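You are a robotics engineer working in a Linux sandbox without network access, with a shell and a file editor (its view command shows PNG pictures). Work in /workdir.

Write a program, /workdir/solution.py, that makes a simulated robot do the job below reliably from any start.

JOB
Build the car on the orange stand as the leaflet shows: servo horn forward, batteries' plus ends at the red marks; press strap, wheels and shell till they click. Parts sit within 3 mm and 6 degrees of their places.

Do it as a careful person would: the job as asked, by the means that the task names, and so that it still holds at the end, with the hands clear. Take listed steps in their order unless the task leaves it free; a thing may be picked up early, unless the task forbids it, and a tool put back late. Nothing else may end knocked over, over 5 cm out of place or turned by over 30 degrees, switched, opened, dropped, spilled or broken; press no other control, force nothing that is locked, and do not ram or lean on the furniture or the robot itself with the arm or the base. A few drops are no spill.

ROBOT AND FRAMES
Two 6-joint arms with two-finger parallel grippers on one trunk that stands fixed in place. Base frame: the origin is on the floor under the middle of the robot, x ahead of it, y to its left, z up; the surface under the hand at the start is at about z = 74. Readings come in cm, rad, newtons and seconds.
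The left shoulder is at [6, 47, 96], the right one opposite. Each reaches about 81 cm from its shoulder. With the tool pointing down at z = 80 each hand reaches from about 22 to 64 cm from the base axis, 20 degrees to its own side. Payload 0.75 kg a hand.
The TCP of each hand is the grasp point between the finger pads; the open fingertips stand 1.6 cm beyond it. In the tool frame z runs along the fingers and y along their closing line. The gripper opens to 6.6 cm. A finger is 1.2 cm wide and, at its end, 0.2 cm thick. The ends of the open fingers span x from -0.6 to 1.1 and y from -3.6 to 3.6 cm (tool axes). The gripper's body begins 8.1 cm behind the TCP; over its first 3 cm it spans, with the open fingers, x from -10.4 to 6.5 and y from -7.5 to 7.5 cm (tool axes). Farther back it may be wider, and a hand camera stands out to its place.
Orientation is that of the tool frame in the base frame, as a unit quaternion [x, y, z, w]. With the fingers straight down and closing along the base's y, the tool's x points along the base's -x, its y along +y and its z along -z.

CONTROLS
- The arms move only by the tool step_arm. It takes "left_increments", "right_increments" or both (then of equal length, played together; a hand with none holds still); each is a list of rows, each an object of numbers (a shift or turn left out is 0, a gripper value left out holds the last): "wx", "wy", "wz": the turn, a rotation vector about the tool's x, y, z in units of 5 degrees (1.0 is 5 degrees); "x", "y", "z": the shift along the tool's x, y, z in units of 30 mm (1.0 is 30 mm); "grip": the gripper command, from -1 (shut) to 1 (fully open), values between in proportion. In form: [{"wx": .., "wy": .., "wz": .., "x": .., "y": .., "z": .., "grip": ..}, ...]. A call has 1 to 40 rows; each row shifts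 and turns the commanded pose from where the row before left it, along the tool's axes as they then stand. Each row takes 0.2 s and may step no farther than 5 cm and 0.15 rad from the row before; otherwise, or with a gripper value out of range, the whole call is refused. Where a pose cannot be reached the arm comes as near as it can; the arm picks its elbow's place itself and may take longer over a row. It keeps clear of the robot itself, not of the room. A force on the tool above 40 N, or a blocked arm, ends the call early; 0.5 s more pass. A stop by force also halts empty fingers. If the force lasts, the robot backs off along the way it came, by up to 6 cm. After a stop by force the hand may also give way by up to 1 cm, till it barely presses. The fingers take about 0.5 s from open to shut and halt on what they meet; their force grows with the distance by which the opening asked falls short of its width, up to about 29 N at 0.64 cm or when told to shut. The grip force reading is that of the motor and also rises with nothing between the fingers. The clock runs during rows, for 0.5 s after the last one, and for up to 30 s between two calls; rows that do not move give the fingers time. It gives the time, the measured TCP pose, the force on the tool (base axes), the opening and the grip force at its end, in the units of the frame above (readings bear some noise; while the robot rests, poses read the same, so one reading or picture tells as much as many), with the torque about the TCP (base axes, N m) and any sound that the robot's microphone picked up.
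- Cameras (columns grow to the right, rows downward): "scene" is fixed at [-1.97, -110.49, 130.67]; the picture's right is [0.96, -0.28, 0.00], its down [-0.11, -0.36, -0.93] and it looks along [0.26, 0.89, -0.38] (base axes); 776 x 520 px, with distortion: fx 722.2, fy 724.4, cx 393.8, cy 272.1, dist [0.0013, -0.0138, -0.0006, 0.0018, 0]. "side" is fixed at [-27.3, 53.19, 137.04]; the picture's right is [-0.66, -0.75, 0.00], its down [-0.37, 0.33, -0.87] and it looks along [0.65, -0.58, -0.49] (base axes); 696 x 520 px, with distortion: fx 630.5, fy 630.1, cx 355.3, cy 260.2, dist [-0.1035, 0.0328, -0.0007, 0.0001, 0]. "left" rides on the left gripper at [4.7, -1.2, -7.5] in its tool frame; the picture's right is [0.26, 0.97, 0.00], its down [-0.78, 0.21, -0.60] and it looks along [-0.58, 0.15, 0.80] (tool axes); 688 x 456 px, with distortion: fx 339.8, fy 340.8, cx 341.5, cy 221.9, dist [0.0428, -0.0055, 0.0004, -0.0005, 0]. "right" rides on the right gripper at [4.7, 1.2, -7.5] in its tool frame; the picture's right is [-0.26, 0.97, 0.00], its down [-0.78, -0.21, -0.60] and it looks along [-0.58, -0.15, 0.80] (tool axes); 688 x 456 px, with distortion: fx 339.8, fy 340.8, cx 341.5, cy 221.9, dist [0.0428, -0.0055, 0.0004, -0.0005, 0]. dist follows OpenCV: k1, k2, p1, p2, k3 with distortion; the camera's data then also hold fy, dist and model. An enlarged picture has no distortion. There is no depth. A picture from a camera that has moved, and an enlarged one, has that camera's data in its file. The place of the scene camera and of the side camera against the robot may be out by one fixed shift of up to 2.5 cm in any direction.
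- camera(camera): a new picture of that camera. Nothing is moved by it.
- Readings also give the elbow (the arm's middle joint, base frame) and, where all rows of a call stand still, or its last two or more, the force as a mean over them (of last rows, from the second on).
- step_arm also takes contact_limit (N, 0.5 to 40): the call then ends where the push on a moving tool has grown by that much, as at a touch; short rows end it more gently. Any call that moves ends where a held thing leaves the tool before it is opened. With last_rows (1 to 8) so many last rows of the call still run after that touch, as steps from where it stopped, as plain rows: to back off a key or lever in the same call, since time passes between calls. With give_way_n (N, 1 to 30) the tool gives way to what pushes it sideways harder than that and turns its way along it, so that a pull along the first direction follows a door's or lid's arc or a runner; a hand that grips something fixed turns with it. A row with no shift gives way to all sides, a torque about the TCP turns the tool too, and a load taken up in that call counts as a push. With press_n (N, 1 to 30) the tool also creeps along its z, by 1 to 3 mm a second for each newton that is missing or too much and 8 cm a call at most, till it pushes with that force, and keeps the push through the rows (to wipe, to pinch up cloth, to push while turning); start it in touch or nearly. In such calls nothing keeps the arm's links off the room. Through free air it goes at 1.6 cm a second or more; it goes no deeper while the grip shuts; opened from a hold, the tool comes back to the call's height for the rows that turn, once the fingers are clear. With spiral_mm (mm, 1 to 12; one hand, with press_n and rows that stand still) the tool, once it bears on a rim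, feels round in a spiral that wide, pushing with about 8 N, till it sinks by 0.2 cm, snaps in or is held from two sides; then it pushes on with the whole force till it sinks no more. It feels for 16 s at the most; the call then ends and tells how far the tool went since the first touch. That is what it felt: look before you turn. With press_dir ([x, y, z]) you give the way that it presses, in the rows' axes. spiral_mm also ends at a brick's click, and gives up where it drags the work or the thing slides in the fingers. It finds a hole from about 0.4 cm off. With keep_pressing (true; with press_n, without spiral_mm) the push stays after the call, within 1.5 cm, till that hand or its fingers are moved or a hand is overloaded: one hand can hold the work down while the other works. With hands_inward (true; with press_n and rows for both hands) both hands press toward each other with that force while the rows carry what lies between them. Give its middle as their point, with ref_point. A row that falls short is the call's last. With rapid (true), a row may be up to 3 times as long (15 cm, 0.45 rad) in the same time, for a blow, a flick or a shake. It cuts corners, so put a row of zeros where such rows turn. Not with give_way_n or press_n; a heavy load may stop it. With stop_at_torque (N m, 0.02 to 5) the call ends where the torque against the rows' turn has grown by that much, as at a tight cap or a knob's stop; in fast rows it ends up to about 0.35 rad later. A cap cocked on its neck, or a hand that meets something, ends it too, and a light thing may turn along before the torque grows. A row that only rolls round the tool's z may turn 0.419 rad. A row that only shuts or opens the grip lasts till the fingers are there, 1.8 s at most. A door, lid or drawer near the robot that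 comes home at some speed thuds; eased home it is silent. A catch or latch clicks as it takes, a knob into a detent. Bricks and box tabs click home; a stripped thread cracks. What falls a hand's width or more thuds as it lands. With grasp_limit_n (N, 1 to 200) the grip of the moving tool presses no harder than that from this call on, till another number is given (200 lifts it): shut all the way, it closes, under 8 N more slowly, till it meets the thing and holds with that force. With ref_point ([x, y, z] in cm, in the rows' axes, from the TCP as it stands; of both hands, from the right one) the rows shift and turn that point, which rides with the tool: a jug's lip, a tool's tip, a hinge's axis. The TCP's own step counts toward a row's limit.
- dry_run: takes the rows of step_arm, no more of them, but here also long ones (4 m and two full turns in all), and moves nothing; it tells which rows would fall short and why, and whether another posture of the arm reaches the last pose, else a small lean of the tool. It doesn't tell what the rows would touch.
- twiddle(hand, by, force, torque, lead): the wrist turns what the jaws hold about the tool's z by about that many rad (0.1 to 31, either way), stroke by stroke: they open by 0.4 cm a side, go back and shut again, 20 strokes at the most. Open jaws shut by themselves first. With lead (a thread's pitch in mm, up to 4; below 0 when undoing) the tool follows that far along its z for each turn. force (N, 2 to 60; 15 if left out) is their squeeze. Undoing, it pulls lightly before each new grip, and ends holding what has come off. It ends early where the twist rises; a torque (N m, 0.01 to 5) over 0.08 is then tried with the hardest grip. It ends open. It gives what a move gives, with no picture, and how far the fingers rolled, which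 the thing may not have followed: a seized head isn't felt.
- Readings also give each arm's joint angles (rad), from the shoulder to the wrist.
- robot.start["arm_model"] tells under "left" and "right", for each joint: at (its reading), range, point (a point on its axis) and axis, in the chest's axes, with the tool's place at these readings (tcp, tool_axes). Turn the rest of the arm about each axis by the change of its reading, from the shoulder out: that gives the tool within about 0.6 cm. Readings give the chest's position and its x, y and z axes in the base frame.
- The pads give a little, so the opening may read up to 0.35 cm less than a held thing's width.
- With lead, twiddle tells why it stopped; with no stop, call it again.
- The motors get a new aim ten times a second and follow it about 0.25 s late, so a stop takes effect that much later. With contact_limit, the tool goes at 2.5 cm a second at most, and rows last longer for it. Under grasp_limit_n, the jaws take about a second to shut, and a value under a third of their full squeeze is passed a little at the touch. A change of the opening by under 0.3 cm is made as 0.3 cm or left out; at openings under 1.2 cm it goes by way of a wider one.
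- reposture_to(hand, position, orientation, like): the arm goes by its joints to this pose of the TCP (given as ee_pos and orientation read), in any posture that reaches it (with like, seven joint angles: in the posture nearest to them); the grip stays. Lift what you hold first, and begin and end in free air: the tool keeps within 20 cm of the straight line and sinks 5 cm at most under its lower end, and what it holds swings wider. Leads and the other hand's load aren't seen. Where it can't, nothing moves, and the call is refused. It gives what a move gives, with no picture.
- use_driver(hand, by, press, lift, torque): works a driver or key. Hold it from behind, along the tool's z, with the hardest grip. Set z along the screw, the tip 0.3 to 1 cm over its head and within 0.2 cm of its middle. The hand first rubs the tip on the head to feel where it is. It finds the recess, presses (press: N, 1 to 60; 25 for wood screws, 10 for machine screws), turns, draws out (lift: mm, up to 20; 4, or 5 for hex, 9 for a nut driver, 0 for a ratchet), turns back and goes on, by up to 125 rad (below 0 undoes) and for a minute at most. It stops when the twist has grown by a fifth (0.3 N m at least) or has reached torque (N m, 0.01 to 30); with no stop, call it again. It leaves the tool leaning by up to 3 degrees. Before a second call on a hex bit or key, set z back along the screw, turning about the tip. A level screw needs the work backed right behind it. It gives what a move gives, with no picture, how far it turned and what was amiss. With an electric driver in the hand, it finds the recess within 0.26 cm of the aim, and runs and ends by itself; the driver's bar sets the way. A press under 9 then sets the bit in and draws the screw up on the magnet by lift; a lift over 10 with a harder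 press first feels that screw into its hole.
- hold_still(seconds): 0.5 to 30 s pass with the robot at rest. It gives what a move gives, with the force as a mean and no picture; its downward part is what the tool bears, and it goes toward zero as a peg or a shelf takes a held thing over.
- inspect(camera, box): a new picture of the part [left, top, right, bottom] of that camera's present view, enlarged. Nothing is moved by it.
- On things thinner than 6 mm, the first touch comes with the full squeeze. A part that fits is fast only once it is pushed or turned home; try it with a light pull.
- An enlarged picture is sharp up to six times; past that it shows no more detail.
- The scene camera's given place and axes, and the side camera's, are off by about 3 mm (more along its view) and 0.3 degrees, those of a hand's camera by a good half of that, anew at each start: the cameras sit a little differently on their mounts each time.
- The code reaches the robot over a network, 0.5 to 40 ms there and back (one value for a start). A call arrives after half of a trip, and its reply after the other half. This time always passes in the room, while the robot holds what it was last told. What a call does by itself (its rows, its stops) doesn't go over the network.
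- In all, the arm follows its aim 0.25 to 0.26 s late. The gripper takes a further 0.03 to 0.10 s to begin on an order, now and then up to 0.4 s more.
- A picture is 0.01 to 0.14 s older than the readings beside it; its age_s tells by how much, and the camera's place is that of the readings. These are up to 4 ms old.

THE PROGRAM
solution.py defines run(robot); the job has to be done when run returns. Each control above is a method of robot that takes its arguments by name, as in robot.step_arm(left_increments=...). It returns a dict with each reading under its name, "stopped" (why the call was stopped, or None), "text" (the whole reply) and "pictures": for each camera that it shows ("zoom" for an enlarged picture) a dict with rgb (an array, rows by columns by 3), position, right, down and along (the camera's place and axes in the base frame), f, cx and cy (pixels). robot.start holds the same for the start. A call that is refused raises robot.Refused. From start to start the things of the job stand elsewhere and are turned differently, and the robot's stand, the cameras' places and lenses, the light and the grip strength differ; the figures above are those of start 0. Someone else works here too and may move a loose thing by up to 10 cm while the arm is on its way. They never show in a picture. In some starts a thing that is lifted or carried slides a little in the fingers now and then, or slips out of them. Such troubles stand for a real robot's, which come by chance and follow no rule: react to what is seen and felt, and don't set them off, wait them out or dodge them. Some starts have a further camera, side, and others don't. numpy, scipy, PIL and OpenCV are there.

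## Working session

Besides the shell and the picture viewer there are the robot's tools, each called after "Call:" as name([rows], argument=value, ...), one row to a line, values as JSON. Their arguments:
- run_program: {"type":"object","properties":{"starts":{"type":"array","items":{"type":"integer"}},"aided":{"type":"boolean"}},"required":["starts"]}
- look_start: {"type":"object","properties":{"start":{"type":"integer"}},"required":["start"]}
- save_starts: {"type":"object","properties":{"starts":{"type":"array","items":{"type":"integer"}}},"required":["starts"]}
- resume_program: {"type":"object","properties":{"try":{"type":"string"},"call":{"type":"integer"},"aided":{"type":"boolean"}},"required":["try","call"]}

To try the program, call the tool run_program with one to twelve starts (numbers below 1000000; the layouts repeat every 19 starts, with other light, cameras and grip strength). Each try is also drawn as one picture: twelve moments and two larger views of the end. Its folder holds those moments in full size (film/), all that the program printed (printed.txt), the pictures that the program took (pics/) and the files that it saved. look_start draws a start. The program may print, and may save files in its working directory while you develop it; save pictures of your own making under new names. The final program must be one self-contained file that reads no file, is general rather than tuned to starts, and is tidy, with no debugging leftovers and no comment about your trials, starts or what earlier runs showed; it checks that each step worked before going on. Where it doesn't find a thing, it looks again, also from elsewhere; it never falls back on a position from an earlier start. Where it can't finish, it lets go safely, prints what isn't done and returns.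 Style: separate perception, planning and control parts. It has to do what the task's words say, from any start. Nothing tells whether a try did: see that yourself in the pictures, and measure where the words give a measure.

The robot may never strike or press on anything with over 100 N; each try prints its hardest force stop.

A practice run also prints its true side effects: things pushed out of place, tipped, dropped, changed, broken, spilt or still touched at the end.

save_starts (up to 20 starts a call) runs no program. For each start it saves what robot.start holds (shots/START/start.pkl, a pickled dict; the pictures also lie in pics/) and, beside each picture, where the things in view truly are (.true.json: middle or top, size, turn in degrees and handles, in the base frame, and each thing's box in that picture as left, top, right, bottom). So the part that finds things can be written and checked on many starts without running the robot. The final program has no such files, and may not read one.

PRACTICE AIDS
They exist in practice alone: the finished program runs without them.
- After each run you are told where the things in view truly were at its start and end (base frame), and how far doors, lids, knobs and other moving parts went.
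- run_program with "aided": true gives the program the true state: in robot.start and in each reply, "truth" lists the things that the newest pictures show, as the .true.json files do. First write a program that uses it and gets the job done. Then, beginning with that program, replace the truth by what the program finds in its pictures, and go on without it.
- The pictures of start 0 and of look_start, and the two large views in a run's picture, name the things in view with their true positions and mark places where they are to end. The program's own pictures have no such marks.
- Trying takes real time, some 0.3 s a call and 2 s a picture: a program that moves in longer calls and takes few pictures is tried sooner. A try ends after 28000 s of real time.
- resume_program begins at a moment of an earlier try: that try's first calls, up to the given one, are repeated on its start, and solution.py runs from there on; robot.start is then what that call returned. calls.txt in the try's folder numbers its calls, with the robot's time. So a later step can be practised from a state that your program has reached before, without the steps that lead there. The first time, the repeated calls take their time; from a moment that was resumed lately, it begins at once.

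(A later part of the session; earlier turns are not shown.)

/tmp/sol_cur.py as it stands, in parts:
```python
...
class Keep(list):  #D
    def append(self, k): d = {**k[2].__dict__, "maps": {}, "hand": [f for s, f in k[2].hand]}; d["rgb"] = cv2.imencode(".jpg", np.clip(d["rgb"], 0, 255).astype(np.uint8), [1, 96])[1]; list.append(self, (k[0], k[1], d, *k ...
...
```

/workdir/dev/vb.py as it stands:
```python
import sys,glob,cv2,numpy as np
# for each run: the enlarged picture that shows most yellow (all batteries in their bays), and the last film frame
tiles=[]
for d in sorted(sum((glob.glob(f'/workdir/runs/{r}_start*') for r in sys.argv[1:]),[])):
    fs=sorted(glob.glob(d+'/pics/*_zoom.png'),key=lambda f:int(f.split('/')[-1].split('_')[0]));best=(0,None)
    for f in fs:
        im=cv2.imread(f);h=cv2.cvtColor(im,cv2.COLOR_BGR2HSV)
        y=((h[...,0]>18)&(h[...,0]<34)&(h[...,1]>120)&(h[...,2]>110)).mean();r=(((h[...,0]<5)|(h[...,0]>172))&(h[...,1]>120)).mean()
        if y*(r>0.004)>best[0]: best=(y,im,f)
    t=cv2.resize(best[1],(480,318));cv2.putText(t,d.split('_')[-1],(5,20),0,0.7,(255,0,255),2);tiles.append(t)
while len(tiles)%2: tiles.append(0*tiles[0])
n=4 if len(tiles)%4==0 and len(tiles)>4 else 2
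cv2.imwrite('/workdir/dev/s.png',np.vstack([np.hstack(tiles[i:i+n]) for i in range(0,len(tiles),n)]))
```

View /workdir/dev/s.png

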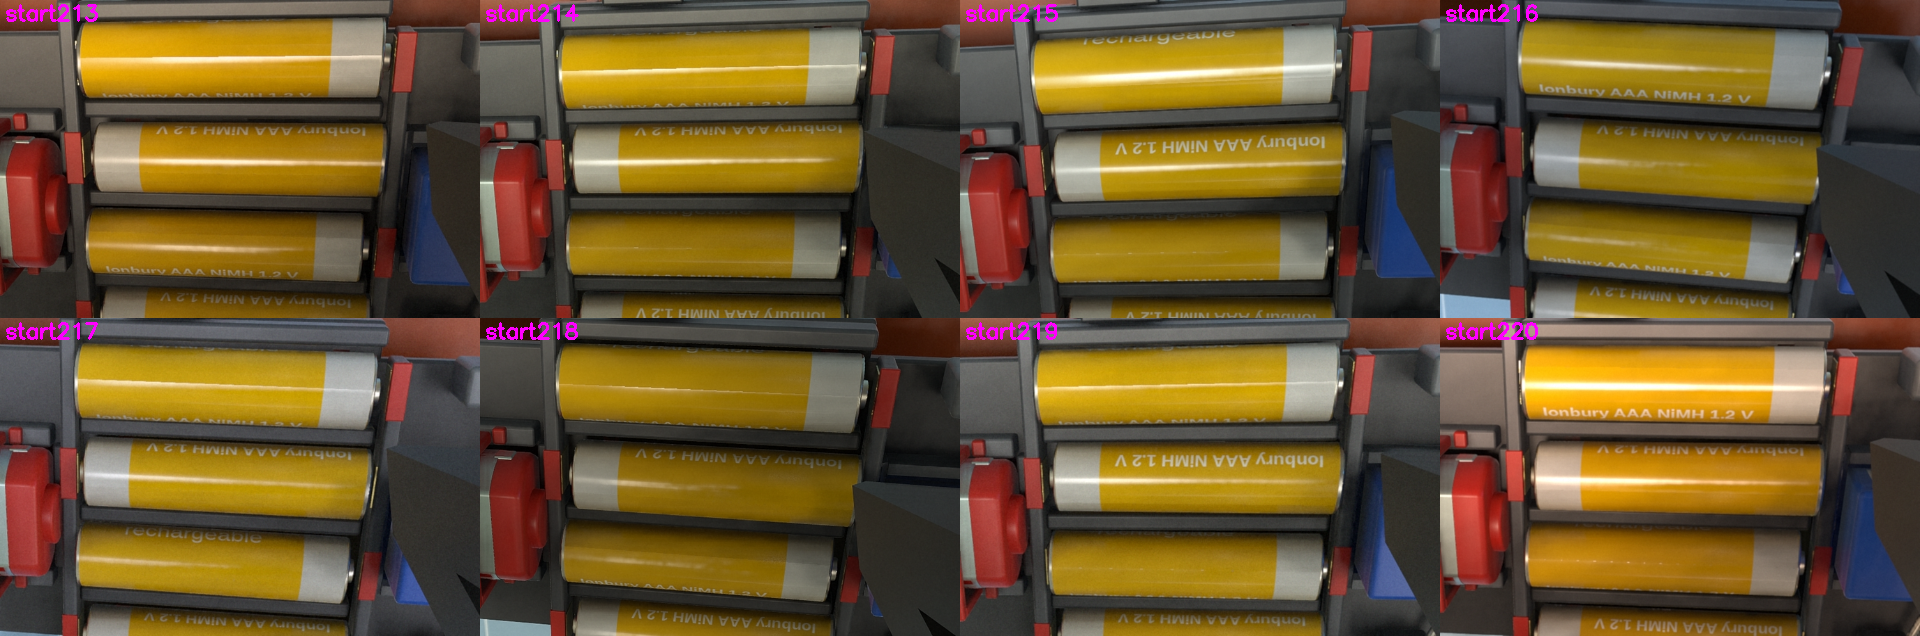

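Call:
run_program(starts=[221,222,223,224])

```text
start 221: the program ran to its end; ended at 937 s after 521 calls; force stops 0; side effects: none; picture: runs/074_start221/film.png
truly, at the start (base frame, cm): club motor middle [50.1, 0.3, 74.8], turned -166.0 degrees; steering servo middle [36.9, -8.8, 74.9], turned -175.0 degrees; race battery middle [53.5, -29.6, 74.9], turned 90.0 degrees; race battery middle [53.5, -33.8, 74.9], turned 90.0 degrees; race battery middle [53.5, -38.0, 74.9], turned 90.0 degrees; race battery middle [53.5, -42.2, 74.9], turned 90.0 degrees; motor strap middle [32.8, -1.9, 74.6], turned -10.0 degrees; race wheel middle [39.5, -29.7, 75.6], turned 0.0 degrees; race wheel middle [39.5, -34.3, 75.6], turned 0.0 degrees; race wheel middle [39.5, 4.3, 75.6], turned 180.0 degrees; race wheel middle [39.5, -0.3, 75.6], turned 180.0 degrees; blue body shell middle [58.0, 18.1, 75.9], turned -1.0 degrees; model car leaflet middle [65.6, -19.4, 88.3], turned -89.0 degrees
truly, at the end (base frame, cm): club motor middle [52.1, -15.0, 80.0], turned -180.0 degrees; steering servo middle [44.0, -15.0, 80.2], turned 90.0 degrees; race battery middle [47.8, -14.3, 79.8], turned -90.0 degrees; race battery middle [47.7, -15.7, 79.8], turned 90.0 degrees; race battery middle [47.7, -13.0, 79.8], turned 90.0 degrees; race battery middle [47.8, -17.1, 79.8], turned -90.0 degrees; motor strap middle [51.8, -15.0, 80.4], turned -89.0 degrees; race wheel middle [44.1, -18.0, 80.0], turned 0.0 degrees; race wheel middle [53.5, -18.0, 80.0], turned 0.0 degrees; race wheel middle [53.5, -12.0, 80.0], turned -180.0 degrees; race wheel middle [44.1, -12.0, 80.0], turned -180.0 degrees; blue body shell middle [48.7, -15.0, 81.1], turned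 90.0 degrees; white paint pot middle [63.8, -62.8, 76.2], turned -87.0 degrees; green paint pot middle [63.0, -68.0, 76.2], turned -85.0 degrees; red paint pot middle [68.5, -60.5, 76.2], turned -110.0 degrees
Setback at the motor strap: the strap is not where it was
The car is built.

start 222: the program ran to its end; ended at 1157 s after 602 calls; force stops 0; side effects: none; picture: runs/074_start222/film.png
truly, at the start (base frame, cm): club motor middle [36.4, 13.9, 74.8], turned -9.0 degrees; steering servo middle [49.0, -1.7, 74.9], turned 13.0 degrees; race battery middle [53.5, -24.6, 74.9], turned 90.0 degrees; race battery middle [53.5, -28.8, 74.9], turned 90.0 degrees; race battery middle [53.5, -33.0, 74.9], turned 90.0 degrees; race battery middle [53.5, -37.2, 74.9], turned 90.0 degrees; motor strap middle [53.3, 3.7, 74.6], turned -114.0 degrees; race wheel middle [39.5, -24.7, 75.6], turned 0.0 degrees; race wheel middle [39.5, -29.3, 75.6], turned 0.0 degrees; race wheel middle [39.5, 9.3, 75.6], turned 180.0 degrees; race wheel middle [39.5, 4.7, 75.6], turned 180.0 degrees; blue body shell middle [51.2, 22.3, 75.9], turned -52.0 degrees; model car leaflet middle [66.4, -10.0, 88.3], turned -90.0 degrees
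truly, at the end (base frame, cm): club motor middle [52.1, -10.0, 80.0], turned 180.0 degrees; steering servo middle [44.1, -10.0, 80.2], turned 90.0 degrees; race battery middle [47.7, -10.7, 79.8], turned 90.0 degrees; race battery middle [47.7, -8.0, 79.8], turned 90.0 degrees; race battery middle [47.8, -9.3, 79.8], turned -90.0 degrees; race battery middle [47.8, -12.0, 79.8], turned -90.0 degrees; motor strap middle [51.8, -10.0, 80.4], turned -90.0 degrees; race wheel middle [44.1, -13.0, 80.0], turned 0.0 degrees; race wheel middle [53.5, -13.0, 80.0], turned 0.0 degrees; race wheel middle [53.5, -7.0, 80.0], turned -180.0 degrees; race wheel middle [44.1, -7.0, 80.0], turned -180.0 degrees; blue body shell middle [48.7, -10.0, 81.1], turned 90.0 degrees; white paint pot middle [63.8, -57.8, 76.2], turned -87.0 degrees; green paint pot middle [63.0, -63.0, 76.2], turned -85.0 degrees
Setback at the motor: the motor is not where it was
The car is built.

start 223: the program ran to its end; ended at 1499 s after 825 calls; force stops 1, the hardest at 40 N; side effects: none; picture: runs/074_start223/film.png
truly, at the start (base frame, cm): club motor middle [34.3, 0.0, 74.8], turned -159.0 degrees; steering servo middle [45.3, 19.0, 74.9], turned -10.0 degrees; race battery middle [53.5, -19.6, 74.9], turned 90.0 degrees; race battery middle [53.5, -23.8, 74.9], turned 90.0 degrees; race battery middle [53.5, -28.0, 74.9], turned 90.0 degrees; race battery middle [53.5, -32.2, 74.9], turned 90.0 degrees; motor strap middle [49.4, 7.6, 74.6], turned 41.0 degrees; race wheel middle [39.5, -19.7, 75.6], turned 0.0 degrees; race wheel middle [39.5, -24.3, 75.6], turned 0.0 degrees; race wheel middle [39.5, 14.3, 75.6], turned 180.0 degrees; race wheel middle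 [39.5, 9.7, 75.6], turned 180.0 degrees; blue body shell middle [56.8, 30.2, 75.9], turned 5.0 degrees; model car leaflet middle [65.4, -7.4, 88.3], turned -88.0 degrees
truly, at the end (base frame, cm): club motor middle [52.1, -5.0, 80.0], turned 180.0 degrees; steering servo middle [44.0, -5.0, 80.2], turned 90.0 degrees; race battery middle [47.7, -2.9, 79.8], turned 90.0 degrees; race battery middle [47.8, -4.4, 79.8], turned -90.0 degrees; race battery middle [47.7, -5.6, 79.8], turned 90.0 degrees; race battery middle [47.8, -7.1, 79.8], turned -90.0 degrees; motor strap middle [51.8, -5.0, 80.4], turned -90.0 degrees; race wheel middle [44.1, -8.0, 80.0], turned 0.0 degrees; race wheel middle [53.5, -8.0, 80.0], turned 0.0 degrees; race wheel middle [44.1, -2.0, 80.0], turned 180.0 degrees; race wheel middle [53.5, -2.0, 80.0], turned 180.0 degrees; blue body shell middle [48.7, -5.0, 81.1], turned 90.0 degrees; white paint pot middle [63.8, -52.8, 76.2], turned -87.0 degrees; green paint pot middle [63.0, -58.0, 76.2], turned -85.0 degrees; junior prize cup middle [56.5, -72.5, 78.9], turned -81.0 degrees; red paint pot middle [68.5, -50.5, 76.2], turned -110.0 degrees
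Setback at the battery in bay 1: the battery does not go in
Setback at the battery in bay 1: the battery does not go in
The car is built.

start 224: the program ran to its end; ended at 1033 s after 582 calls; force stops 0; side effects: none; picture: runs/074_start224/film.png
truly, at the start (base frame, cm): club motor middle [26.8, 20.1, 74.8], turned -81.0 degrees; steering servo middle [29.4, -0.8, 74.9], turned 119.0 degrees; race battery middle [43.5, -24.6, 74.9], turned 90.0 degrees; race battery middle [43.5, -28.8, 74.9], turned 90.0 degrees; race battery middle [43.5, -33.0, 74.9], turned 90.0 degrees; race battery middle [43.5, -37.2, 74.9], turned 90.0 degrees; motor strap middle [37.3, -1.7, 74.6], turned -47.0 degrees; race wheel middle [29.5, -24.7, 75.6], turned 0.0 degrees; race wheel middle [29.5, -29.3, 75.6], turned 0.0 degrees; race wheel middle [29.5, 9.3, 75.6], turned 180.0 degrees; race wheel middle [29.5, 4.7, 75.6], turned 180.0 degrees; blue body shell middle [36.2, 34.7, 75.9], turned -73.0 degrees; model car leaflet middle [56.4, -6.0, 88.3], turned -89.0 degrees
truly, at the end (base frame, cm): club motor middle [42.2, -10.0, 80.0], turned 180.0 degrees; steering servo middle [34.1, -10.0, 80.2], turned 90.0 degrees; race battery middle [37.7, -10.7, 79.8], turned 90.0 degrees; race battery middle [37.7, -8.0, 79.8], turned 90.0 degrees; race battery middle [37.8, -12.0, 79.8], turned -90.0 degrees; race battery middle [37.8, -9.4, 79.8], turned -90.0 degrees; motor strap middle [41.8, -10.0, 80.4], turned -89.0 degrees; race wheel middle [34.1, -13.0, 80.0], turned 0.0 degrees; race wheel middle [43.5, -13.0, 80.0], turned 0.0 degrees; race wheel middle [43.5, -7.0, 80.0], turned -180.0 degrees; race wheel middle [34.1, -7.0,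 80.0], turned 180.0 degrees; blue body shell middle [38.7, -10.0, 81.1], turned 90.0 degrees; white paint pot middle [53.8, -57.8, 76.2], turned -87.0 degrees; green paint pot middle [53.0, -63.0, 76.2], turned -85.0 degrees; red paint pot middle [58.5, -55.5, 76.2], turned -110.0 degrees; blue paint pot middle [59.2, -60.0, 76.2], turned -115.0 degrees
The car is built.
```

Call:
run_program(starts=[225,226,227])

```text
start 225: the program ran to its end; ended at 1072 s after 588 calls; force stops 0; side effects: none; picture: runs/075_start225/film.png
truly, at the start (base frame, cm): club motor middle [39.8, -19.7, 74.8], turned -104.0 degrees; steering servo middle [36.3, -2.2, 74.9], turned 102.0 degrees; race battery middle [43.5, -24.6, 74.9], turned 90.0 degrees; race battery middle [43.5, -28.8, 74.9], turned 90.0 degrees; race battery middle [43.5, -33.0, 74.9], turned 90.0 degrees; race battery middle [43.5, -37.2, 74.9], turned 90.0 degrees; motor strap middle [39.9, 10.4, 74.6], turned 33.0 degrees; race wheel middle [29.5, -24.7, 75.6], turned 0.0 degrees; race wheel middle [29.5, -29.3, 75.6], turned 0.0 degrees; race wheel middle [29.5, 9.3, 75.6], turned 180.0 degrees; race wheel middle [29.5, 4.7, 75.6], turned 180.0 degrees; blue body shell middle [37.6, 24.3, 75.9], turned 156.0 degrees; model car leaflet middle [56.4, -10.0, 88.3], turned -90.0 degrees; white paint pot middle [53.8, -57.8, 76.2], turned -87.0 degrees; red paint pot middle [58.5, -55.5, 76.2], turned -110.0 degrees
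truly, at the end (base frame, cm): club motor middle [42.1, -10.0, 80.0], turned -180.0 degrees; steering servo middle [34.0, -10.0, 80.2], turned 90.0 degrees; race battery middle [37.8, -9.3, 79.8], turned -90.0 degrees; race battery middle [37.7, -8.0, 79.8], turned 90.0 degrees; race battery middle [37.7, -10.6, 79.8], turned 90.0 degrees; race battery middle [37.8, -12.1, 79.8], turned -90.0 degrees; motor strap middle [41.8, -10.0, 80.4], turned -89.0 degrees; race wheel middle [34.1, -13.0, 80.0], turned 0.0 degrees; race wheel middle [43.5, -13.0, 80.0], turned -180.0 degrees; race wheel middle [43.5, -7.0, 80.0], turned -180.0 degrees; race wheel middle [34.1, -7.0, 80.0], turned 180.0 degrees; blue body shell middle [38.7, -10.0, 81.1], turned 90.0 degrees; white paint pot middle [53.8, -57.8, 76.2], turned -87.0 degrees; green paint pot middle [53.0, -63.0, 76.2], turned -85.0 degrees; red paint pot middle [58.5, -55.5, 76.2], turned -110.0 degrees; blue paint pot middle [59.2, -60.0, 76.2], turned -115.0 degrees
Setback at the rear left wheel: stopped in row 9 (right hand): the held thing left the tool; the commanded pose is now the measured one
The car is built.

start 226: the program ran to its end; ended at 897 s after 500 calls; force stops 0; side effects: none; picture: runs/075_start226/film.png
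truly, at the start (base frame, cm): club motor middle [24.2, 6.7, 74.8], turned -21.0 degrees; steering servo middle [41.4, 18.4, 74.9], turned 35.0 degrees; race battery middle [43.5, -14.6, 74.9], turned 90.0 degrees; race battery middle [43.5, -18.8, 74.9], turned 90.0 degrees; race battery middle [43.5, -23.0, 74.9], turned 90.0 degrees; race battery middle [43.5, -27.2, 74.9], turned 90.0 degrees; motor strap middle [32.5, 10.1, 74.6], turned 79.0 degrees; race wheel middle [29.5, -14.7, 75.6], turned 0.0 degrees; race wheel middle [29.5, -19.3, 75.6], turned 0.0 degrees; race wheel middle [29.5, 19.3, 75.6], turned 180.0 degrees; race wheel middle [29.5, 14.7, 75.6], turned 180.0 degrees; blue body shell middle [34.9, 35.1, 75.9], turned -122.0 degrees; model car leaflet middle [55.5, -2.4, 88.3], turned -88.0 degrees
truly, at the end (base frame, cm): club motor middle [42.1, 0.0, 80.0], turned -180.0 degrees; steering servo middle [34.0, 0.0, 80.2], turned 90.0 degrees; race battery middle [37.8, 0.7, 79.8], turned -90.0 degrees; race battery middle [37.7, -0.7, 79.8], turned 90.0 degrees; race battery middle [37.7, 2.1, 79.8], turned 90.0 degrees; race battery middle [37.8, -2.0, 79.8], turned -90.0 degrees; motor strap middle [41.8, 0.0, 80.4], turned -90.0 degrees; race wheel middle [34.1, -3.0, 80.0], turned 0.0 degrees; race wheel middle [43.5, -3.0, 80.0], turned 0.0 degrees; race wheel middle [43.5, 3.0, 80.0], turned 180.0 degrees; race wheel middle [34.1, 3.0, 80.0], turned -180.0 degrees; blue body shell middle [38.7, 0.0, 81.1], turned 90.0 degrees; white paint pot middle [53.8, -47.8, 76.2], turned -87.0 degrees; green paint pot middle [53.0, -53.0, 76.2], turned -85.0 degrees; junior prize cup middle [46.5, -67.5, 78.9], turned -81.0 degrees; red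 paint pot middle [58.5, -45.5, 76.2], turned -110.0 degrees
Setback at the front right wheel: the wheel does not go in
The car is built.

start 227: the program ran to its end; ended at 976 s after 530 calls; force stops 0; side effects: none; picture: runs/075_start227/film.png
truly, at the start (base frame, cm): club motor middle [36.1, 15.0, 74.8], turned -174.0 degrees; steering servo middle [25.4, -8.8, 74.9], turned -99.0 degrees; race battery middle [43.5, -24.6, 74.9], turned 90.0 degrees; race battery middle [43.5, -28.8, 74.9], turned 90.0 degrees; race battery middle [43.5, -33.0, 74.9], turned 90.0 degrees; race battery middle [43.5, -37.2, 74.9], turned 90.0 degrees; motor strap middle [38.9, -0.4, 74.6], turned 154.0 degrees; race wheel middle [29.5, -24.7, 75.6], turned 0.0 degrees; race wheel middle [29.5, -29.3, 75.6], turned 0.0 degrees; race wheel middle [29.5, 9.3, 75.6], turned 180.0 degrees; race wheel middle [29.5, 4.7, 75.6], turned 180.0 degrees; blue body shell middle [46.7, 29.1, 75.9], turned -25.0 degrees; model car leaflet middle [56.2, -13.3, 88.3], turned -90.0 degrees
truly, at the end (base frame, cm): club motor middle [42.1, -10.0, 80.0], turned 180.0 degrees; steering servo middle [34.0, -10.0, 80.2], turned 90.0 degrees; race battery middle [37.8, -9.3, 79.8], turned -90.0 degrees; race battery middle [37.7, -10.7, 79.8], turned 90.0 degrees; race battery middle [37.7, -7.9, 79.8], turned 90.0 degrees; race battery middle [37.8, -12.1, 79.8], turned -90.0 degrees; motor strap middle [41.8, -10.0, 80.4], turned 90.0 degrees; race wheel middle [34.1, -13.0, 80.0], turned 0.0 degrees; race wheel middle [43.5, -13.0, 80.0], turned 0.0 degrees; race wheel middle [43.5, -7.0, 80.0], turned -180.0 degrees; race wheel middle [34.1, -7.0,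 80.0], turned 180.0 degrees; blue body shell middle [38.7, -10.0, 81.1], turned 90.0 degrees; white paint pot middle [53.8, -57.8, 76.2], turned -87.0 degrees; green paint pot middle [53.0, -63.0, 76.2], turned -85.0 degrees; red paint pot middle [58.5, -55.5, 76.2], turned -110.0 degrees; blue paint pot middle [59.2, -60.0, 76.2], turned -115.0 degrees
Setback at the battery in bay 2: stopped in row 3 (right hand): the held thing left the tool; the commanded pose is now the measured one
The car is built.
```

```bash
cd /workdir; python dev/vb.py 074 075; cp dev/s.png dev/s_bat.png; ls runs/075_start225 runs/075_start225/film; head -5 runs/075_start225/calls.txt | cut -c1-300; for d in runs/07[1-5]_start*; do echo $d click $(grep -ci click $d/calls.txt) thud $(grep -ci thud $d/calls.txt) left $(grep -c "left the tool" $d/calls.txt); done
```

```text
runs/075_start225:
calls.txt
film
film.png
pics
printed.txt
solution.py

runs/075_start225/film:
00_0s.png
01_45s.png
02_91s.png
03_120s.png
04_180s.png
05_254s.png
06_356s.png
07_494s.png
08_686s.png
09_806s.png
10_959s.png
11_1072s.png
1 0.8 s reposture_to
2 1.5 s reposture_to
3 1.5 s camera
4 4.6 s step_arm
5 4.6 s camera
runs/071_start209 click 0 thud 0 left 0
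runs/071_start210 click 0 thud 0 left 0
runs/071_start211 click 0 thud 0 left 0
runs/071_start212 click 0 thud 0 left 0
runs/072_start213 click 0 thud 0 left 0
runs/072_start214 click 0 thud 0 left 0
runs/072_start215 click 0 thud 0 left 0
runs/072_start216 click 0 thud 0 left 0
runs/073_start217 click 0 thud 0 left 0
runs/073_start218 click 0 thud 0 left 0
runs/073_start219 click 0 thud 0 left 0
runs/073_start220 click 0 thud 0 left 0
runs/074_start221 click 0 thud 0 left 0
runs/074_start222 click 0 thud 0 left 0
runs/074_start223 click 0 thud 0 left 0
runs/074_start224 click 0 thud 0 left 0
runs/075_start225 click 0 thud 0 left 0
runs/075_start226 click 0 thud 0 left 0
runs/075_start227 click 0 thud 0 left 0
```

View /workdir/dev/s_bat.png

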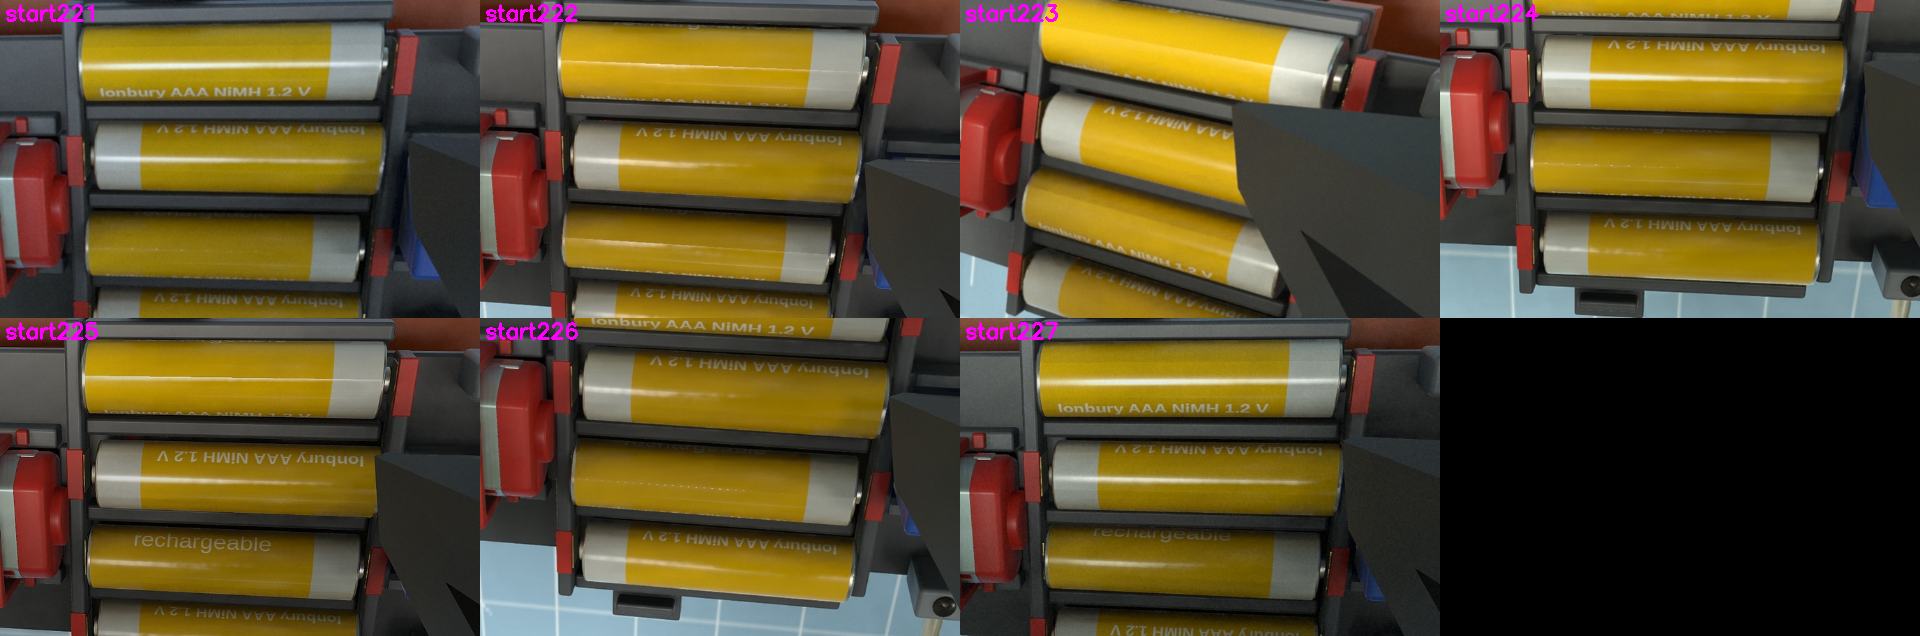

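View /workdir/runs/075_start225/film.png

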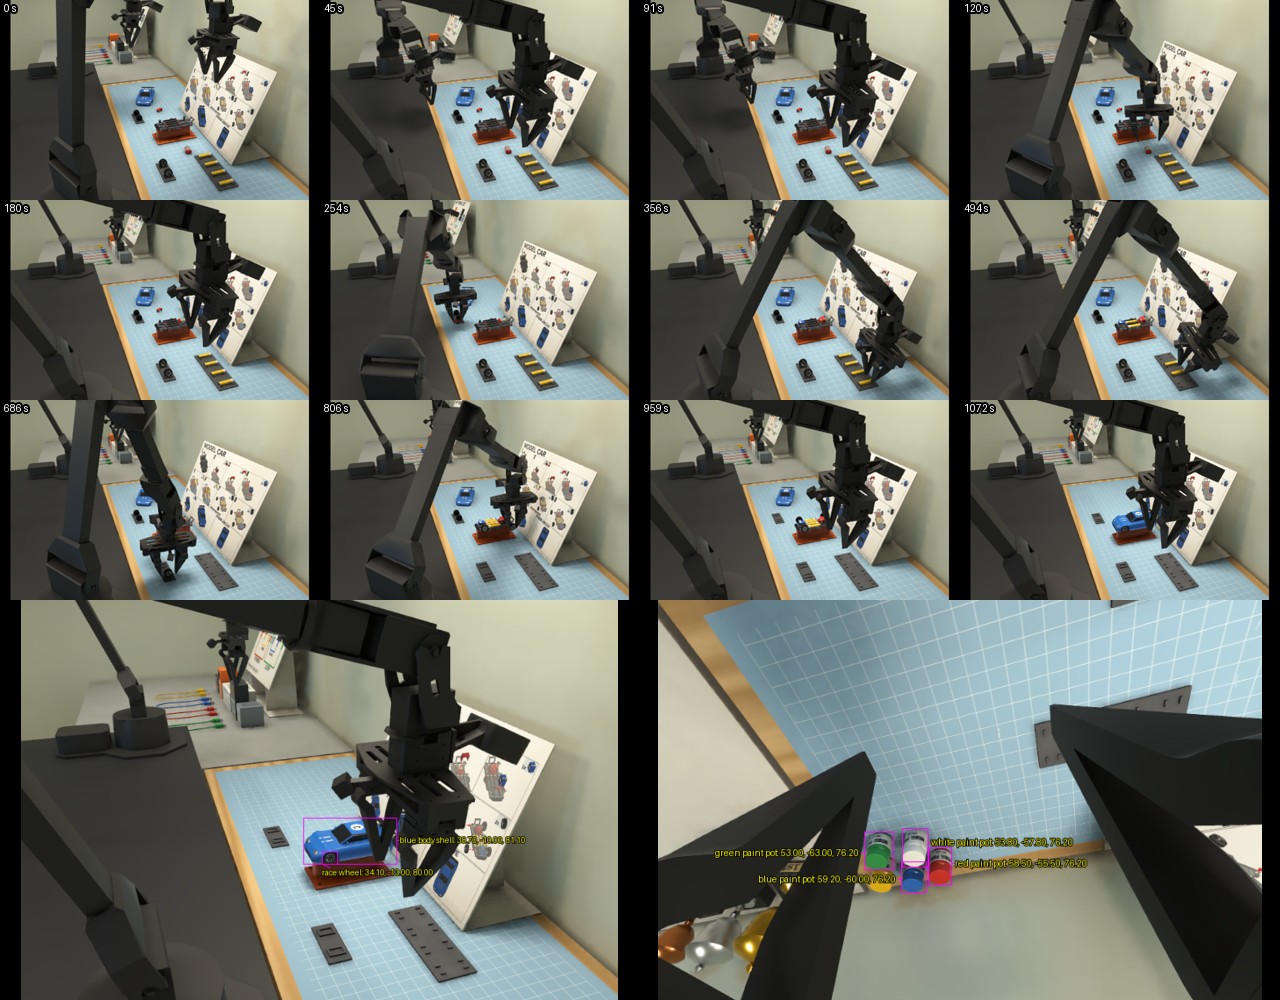

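```bash
cd /workdir; ls runs/075_start225/pics | sort -n | awk -F_ '$1>400' | grep png | tr '\n' ' '; echo; awk '$2>740 && $2<860' runs/075_start225/calls.txt | grep -v step_arm | tr '\n' ';'; grep -n "class Wheel" -A75 solution.py | head -130
```

```text
410_right.png 411_zoom.png 427_right.png 428_zoom.png 449_right.png 450_zoom.png 451_zoom.png 452_zoom.png 453_zoom.png 455_right.png 456_zoom.png 459_right.png 460_zoom.png 462_right.png 463_zoom.png 465_right.png 466_zoom.png 467_zoom.png 468_zoom.png 469_zoom.png 470_zoom.png 472_right.png 473_zoom.png 475_right.png 476_zoom.png 478_right.png 479_zoom.png 482_right.png 483_zoom.png 485_right.png 486_zoom.png 499_right.png 500_zoom.png 517_right.png 518_zoom.png 539_right.png 540_zoom.png 557_right.png 558_zoom.png 570_right.png 571_zoom.png 589_left.png 590_zoom.png 600_left.png 601_zoom.png 614_right.png 615_zoom.png 627_right.png 628_zoom.png 
421 741.1 s inspect;422 741.1 s inspect;423 741.1 s inspect;425 745.2 s camera;426 745.3 s inspect;428 752.5 s camera;429 752.6 s inspect;431 758.5 s camera;432 758.6 s inspect;434 764.8 s camera;435 765.1 s inspect;437 776.8 s camera;438 777.0 s inspect;451 800.1 s camera;452 800.2 s inspect;468 832.4 s camera;469 832.6 s inspect;
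```

```bash
cd /workdir; python - <<'E'
import cv2,numpy as np
d='runs/075_start225/pics/'
ns=['456_zoom','463_zoom','473_zoom','479_zoom','483_zoom','486_zoom','499_right','500_zoom','517_right','518_zoom','539_right','540_zoom']
t=[]
for n in ns:
    im=cv2.imread(d+n+'.png');im=cv2.resize(im,(480,330));im=np.clip(255*(im/255.)**0.7,0,255).astype('uint8');cv2.putText(im,n,(5,20),0,0.7,(255,0,255),2);t.append(im)
cv2.imwrite('dev/s.png',np.vstack([np.hstack(t[i:i+4]) for i in range(0,12,4)]))
E
grep -n -i "wheel" solution.py | head -80
```

```text
249:# A wheel's spokes face its +y.
250:WHEEL = Shape([
267:WHEEL_RACK = Shape([box((-1.77, 1.77), (-4.13, 4.13), (0, 0.41), "rack"),
406:WHEELS = Kind("wheel", WHEEL, ("rack", 1, 14),
416:KINDS = SHELLS, STRAPS, SERVOS, MOTORS, BATTERIES, WHEELS
434:    *[Step(f"{end} {name} wheel", WHEELS, (x - 0.02, side * 3.0, AXLE_Z + 0.035), 90 - 90 * side, side * Y)
968:    """A wheel's pose turned so that its spokes are on the side where a view shows them; its other face is dark.
1065:        shape, count = (WHEEL_RACK, 2) if kind is WHEELS else (BATTERY_RACK, 1)
1107:        """Finds racks. A wheel is taken to stand in each cradle, spokes outward, until a close look tells more."""
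1109:        for kind, shape, areas, least in ((BATTERIES, BATTERY_RACK, (40, 130), 0.25), (WHEELS, WHEEL_RACK, (12, 60), 0.7)):
1119:                    if shape is WHEEL_RACK:
1120:                        self.parts += [Part(WHEELS, frame @ pose((0, y, 1.63)), propped=True) for y in (-2.3, 2.3)]
1139:        return blobs(view, kind.paint, height, kind.areas, self.obstacles(), self.racks + self.fixtures if kind is WHEELS else [])
1149:        floor, finalists = self.floor(spot), 12 if kind is WHEELS else 4 * len(rests) - 1
1173:        frame = spokes_up_front([view], seen.frame, obstacles, known and known.frame) if kind is WHEELS else seen.frame
1188:        part = Part(kind, spokes_up_front(views, seen.frame, known) if kind is WHEELS else seen.frame, seen is askew, views)
2025:            ready = kind not in (BATTERIES, WHEELS) or scene.has_racks(kind)
2099:        part.frame = spokes_up_front([zoom], seen.frame, [], seen.frame) if part.kind is WHEELS else seen.frame
2102:            raise Setback("the wheel is the wrong way round in the hand")
2164:                    if not (part.propped and part.kind is WHEELS):
```

View /workdir/dev/s.png

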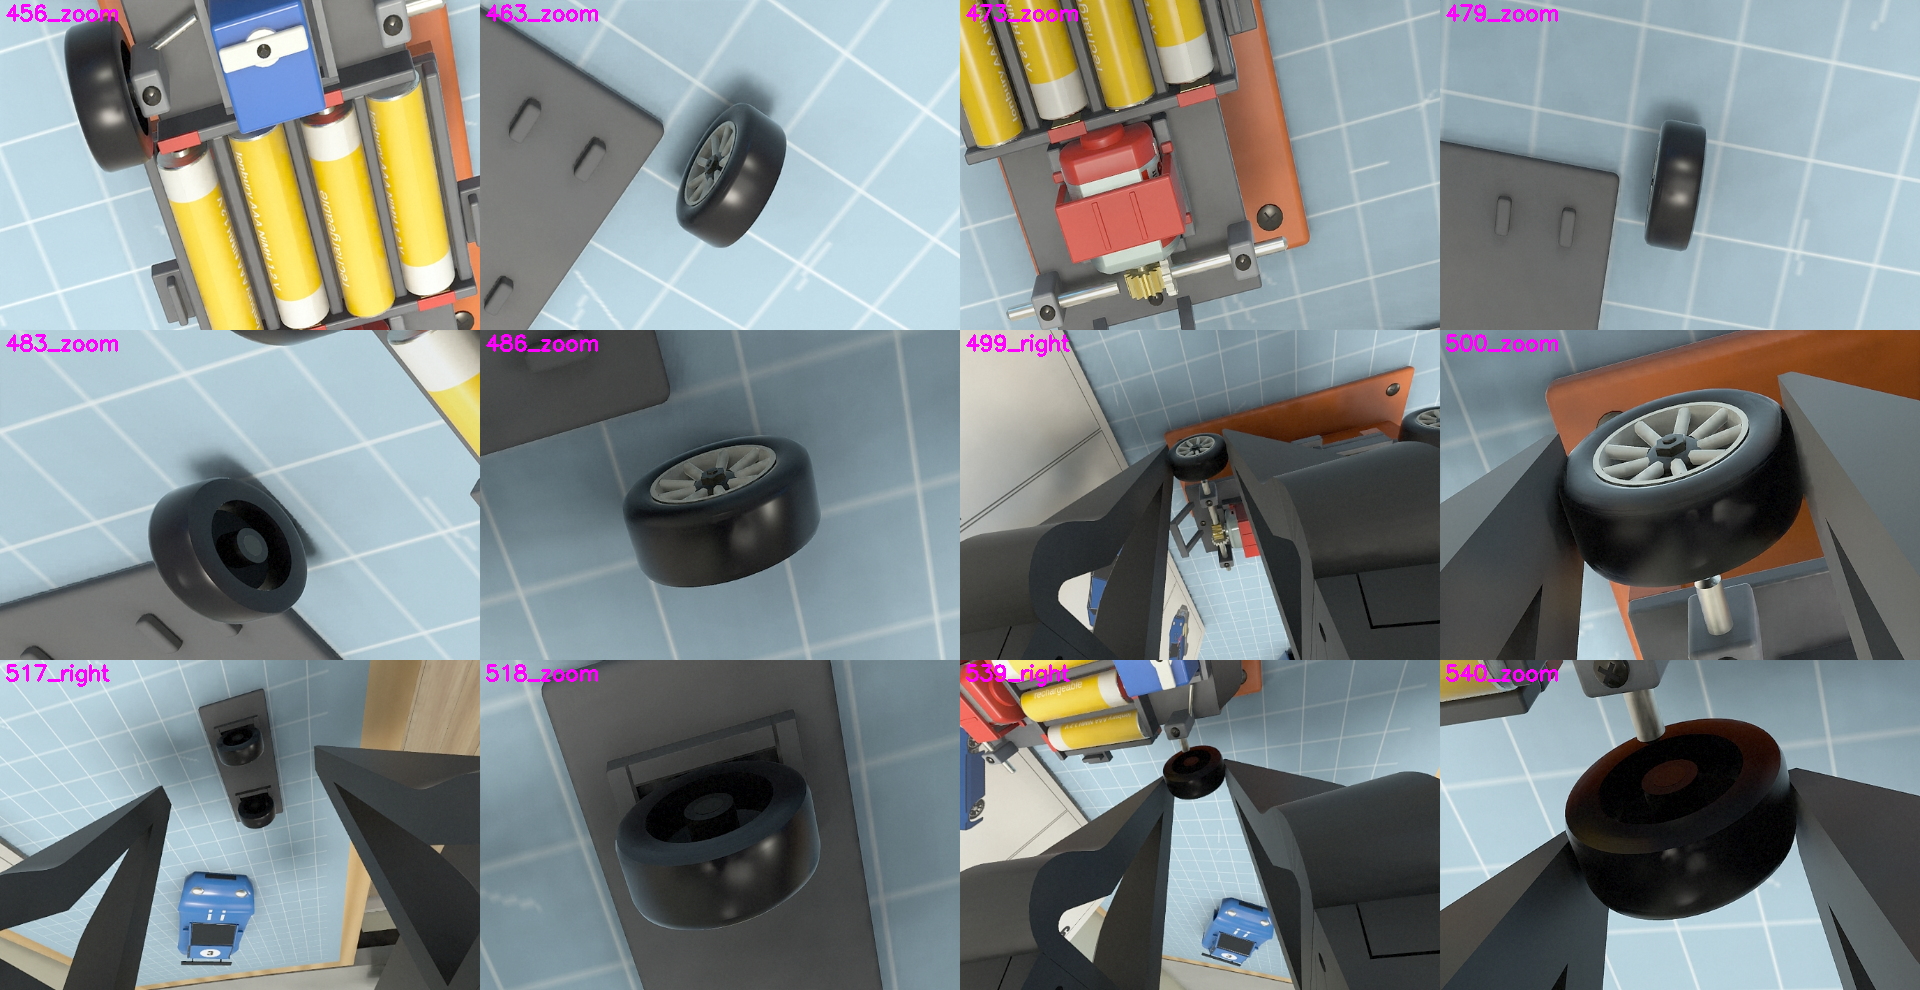

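```bash
cd /workdir; for d in runs/07[1-5]_start*; do cmp -s solution.py $d/solution.py || echo "differs $d"; done; echo compared; grep -nE "^(import|from) " solution.py; grep -nE "open\(|imread|imwrite|pickle|np\.load|np\.save|truth|sys\.path|#D|TODO|aided" solution.py; grep -n "print(" solution.py; python -c "import solution; print(callable(solution.run))"; cat runs/07[1-5]_start*/printed.txt | sort | uniq -c | sort -rn; for d in runs/07[1-5]_start*; do grep -q Setback $d/printed.txt && echo -n "${d##*start} "; done
```

```text
compared
6:import contextlib
7:import itertools
8:import math
9:import time
11:import cv2
12:import numpy as np
13:from scipy.spatial import ConvexHull
14:from scipy.spatial.distance import cdist
15:from scipy.spatial.transform import Rotation
2154:                print(f"Setback at the {step.title}: {trouble}")
2364:        print("Stopped:", trouble)
2368:    print("Not done: " + ", ".join(undone) if undone else "The car is built.")
True
     19 The car is built.
      2 Setback at the front right wheel: the wheel does not go in
      2 Setback at the battery in bay 1: the battery has moved
      2 Setback at the battery in bay 1: the battery does not go in
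      1 Setback at the rear left wheel: stopped in row 9 (right hand): the held thing left the tool; the commanded pose is now the measured one
      1 Setback at the motor: the motor is not where it was
      1 Setback at the motor: the fingers do not get round the motor
      1 Setback at the motor strap: the strap is not where it was
      1 Setback at the front right wheel: the fingers do not get round the wheel
      1 Setback at the body shell: the shell has moved
      1 Setback at the body shell: the fingers do not get round the shell
      1 Setback at the body shell: stopped in row 7 (right hand): the held thing left the tool; the commanded pose is now the measured one
      1 Setback at the battery in bay 2: the battery does not go in
      1 Setback at the battery in bay 2: stopped in row 3 (right hand): the held thing left the tool; the commanded pose is now the measured one
209 210 212 214 217 219 221 222 223 225 226 227 
```

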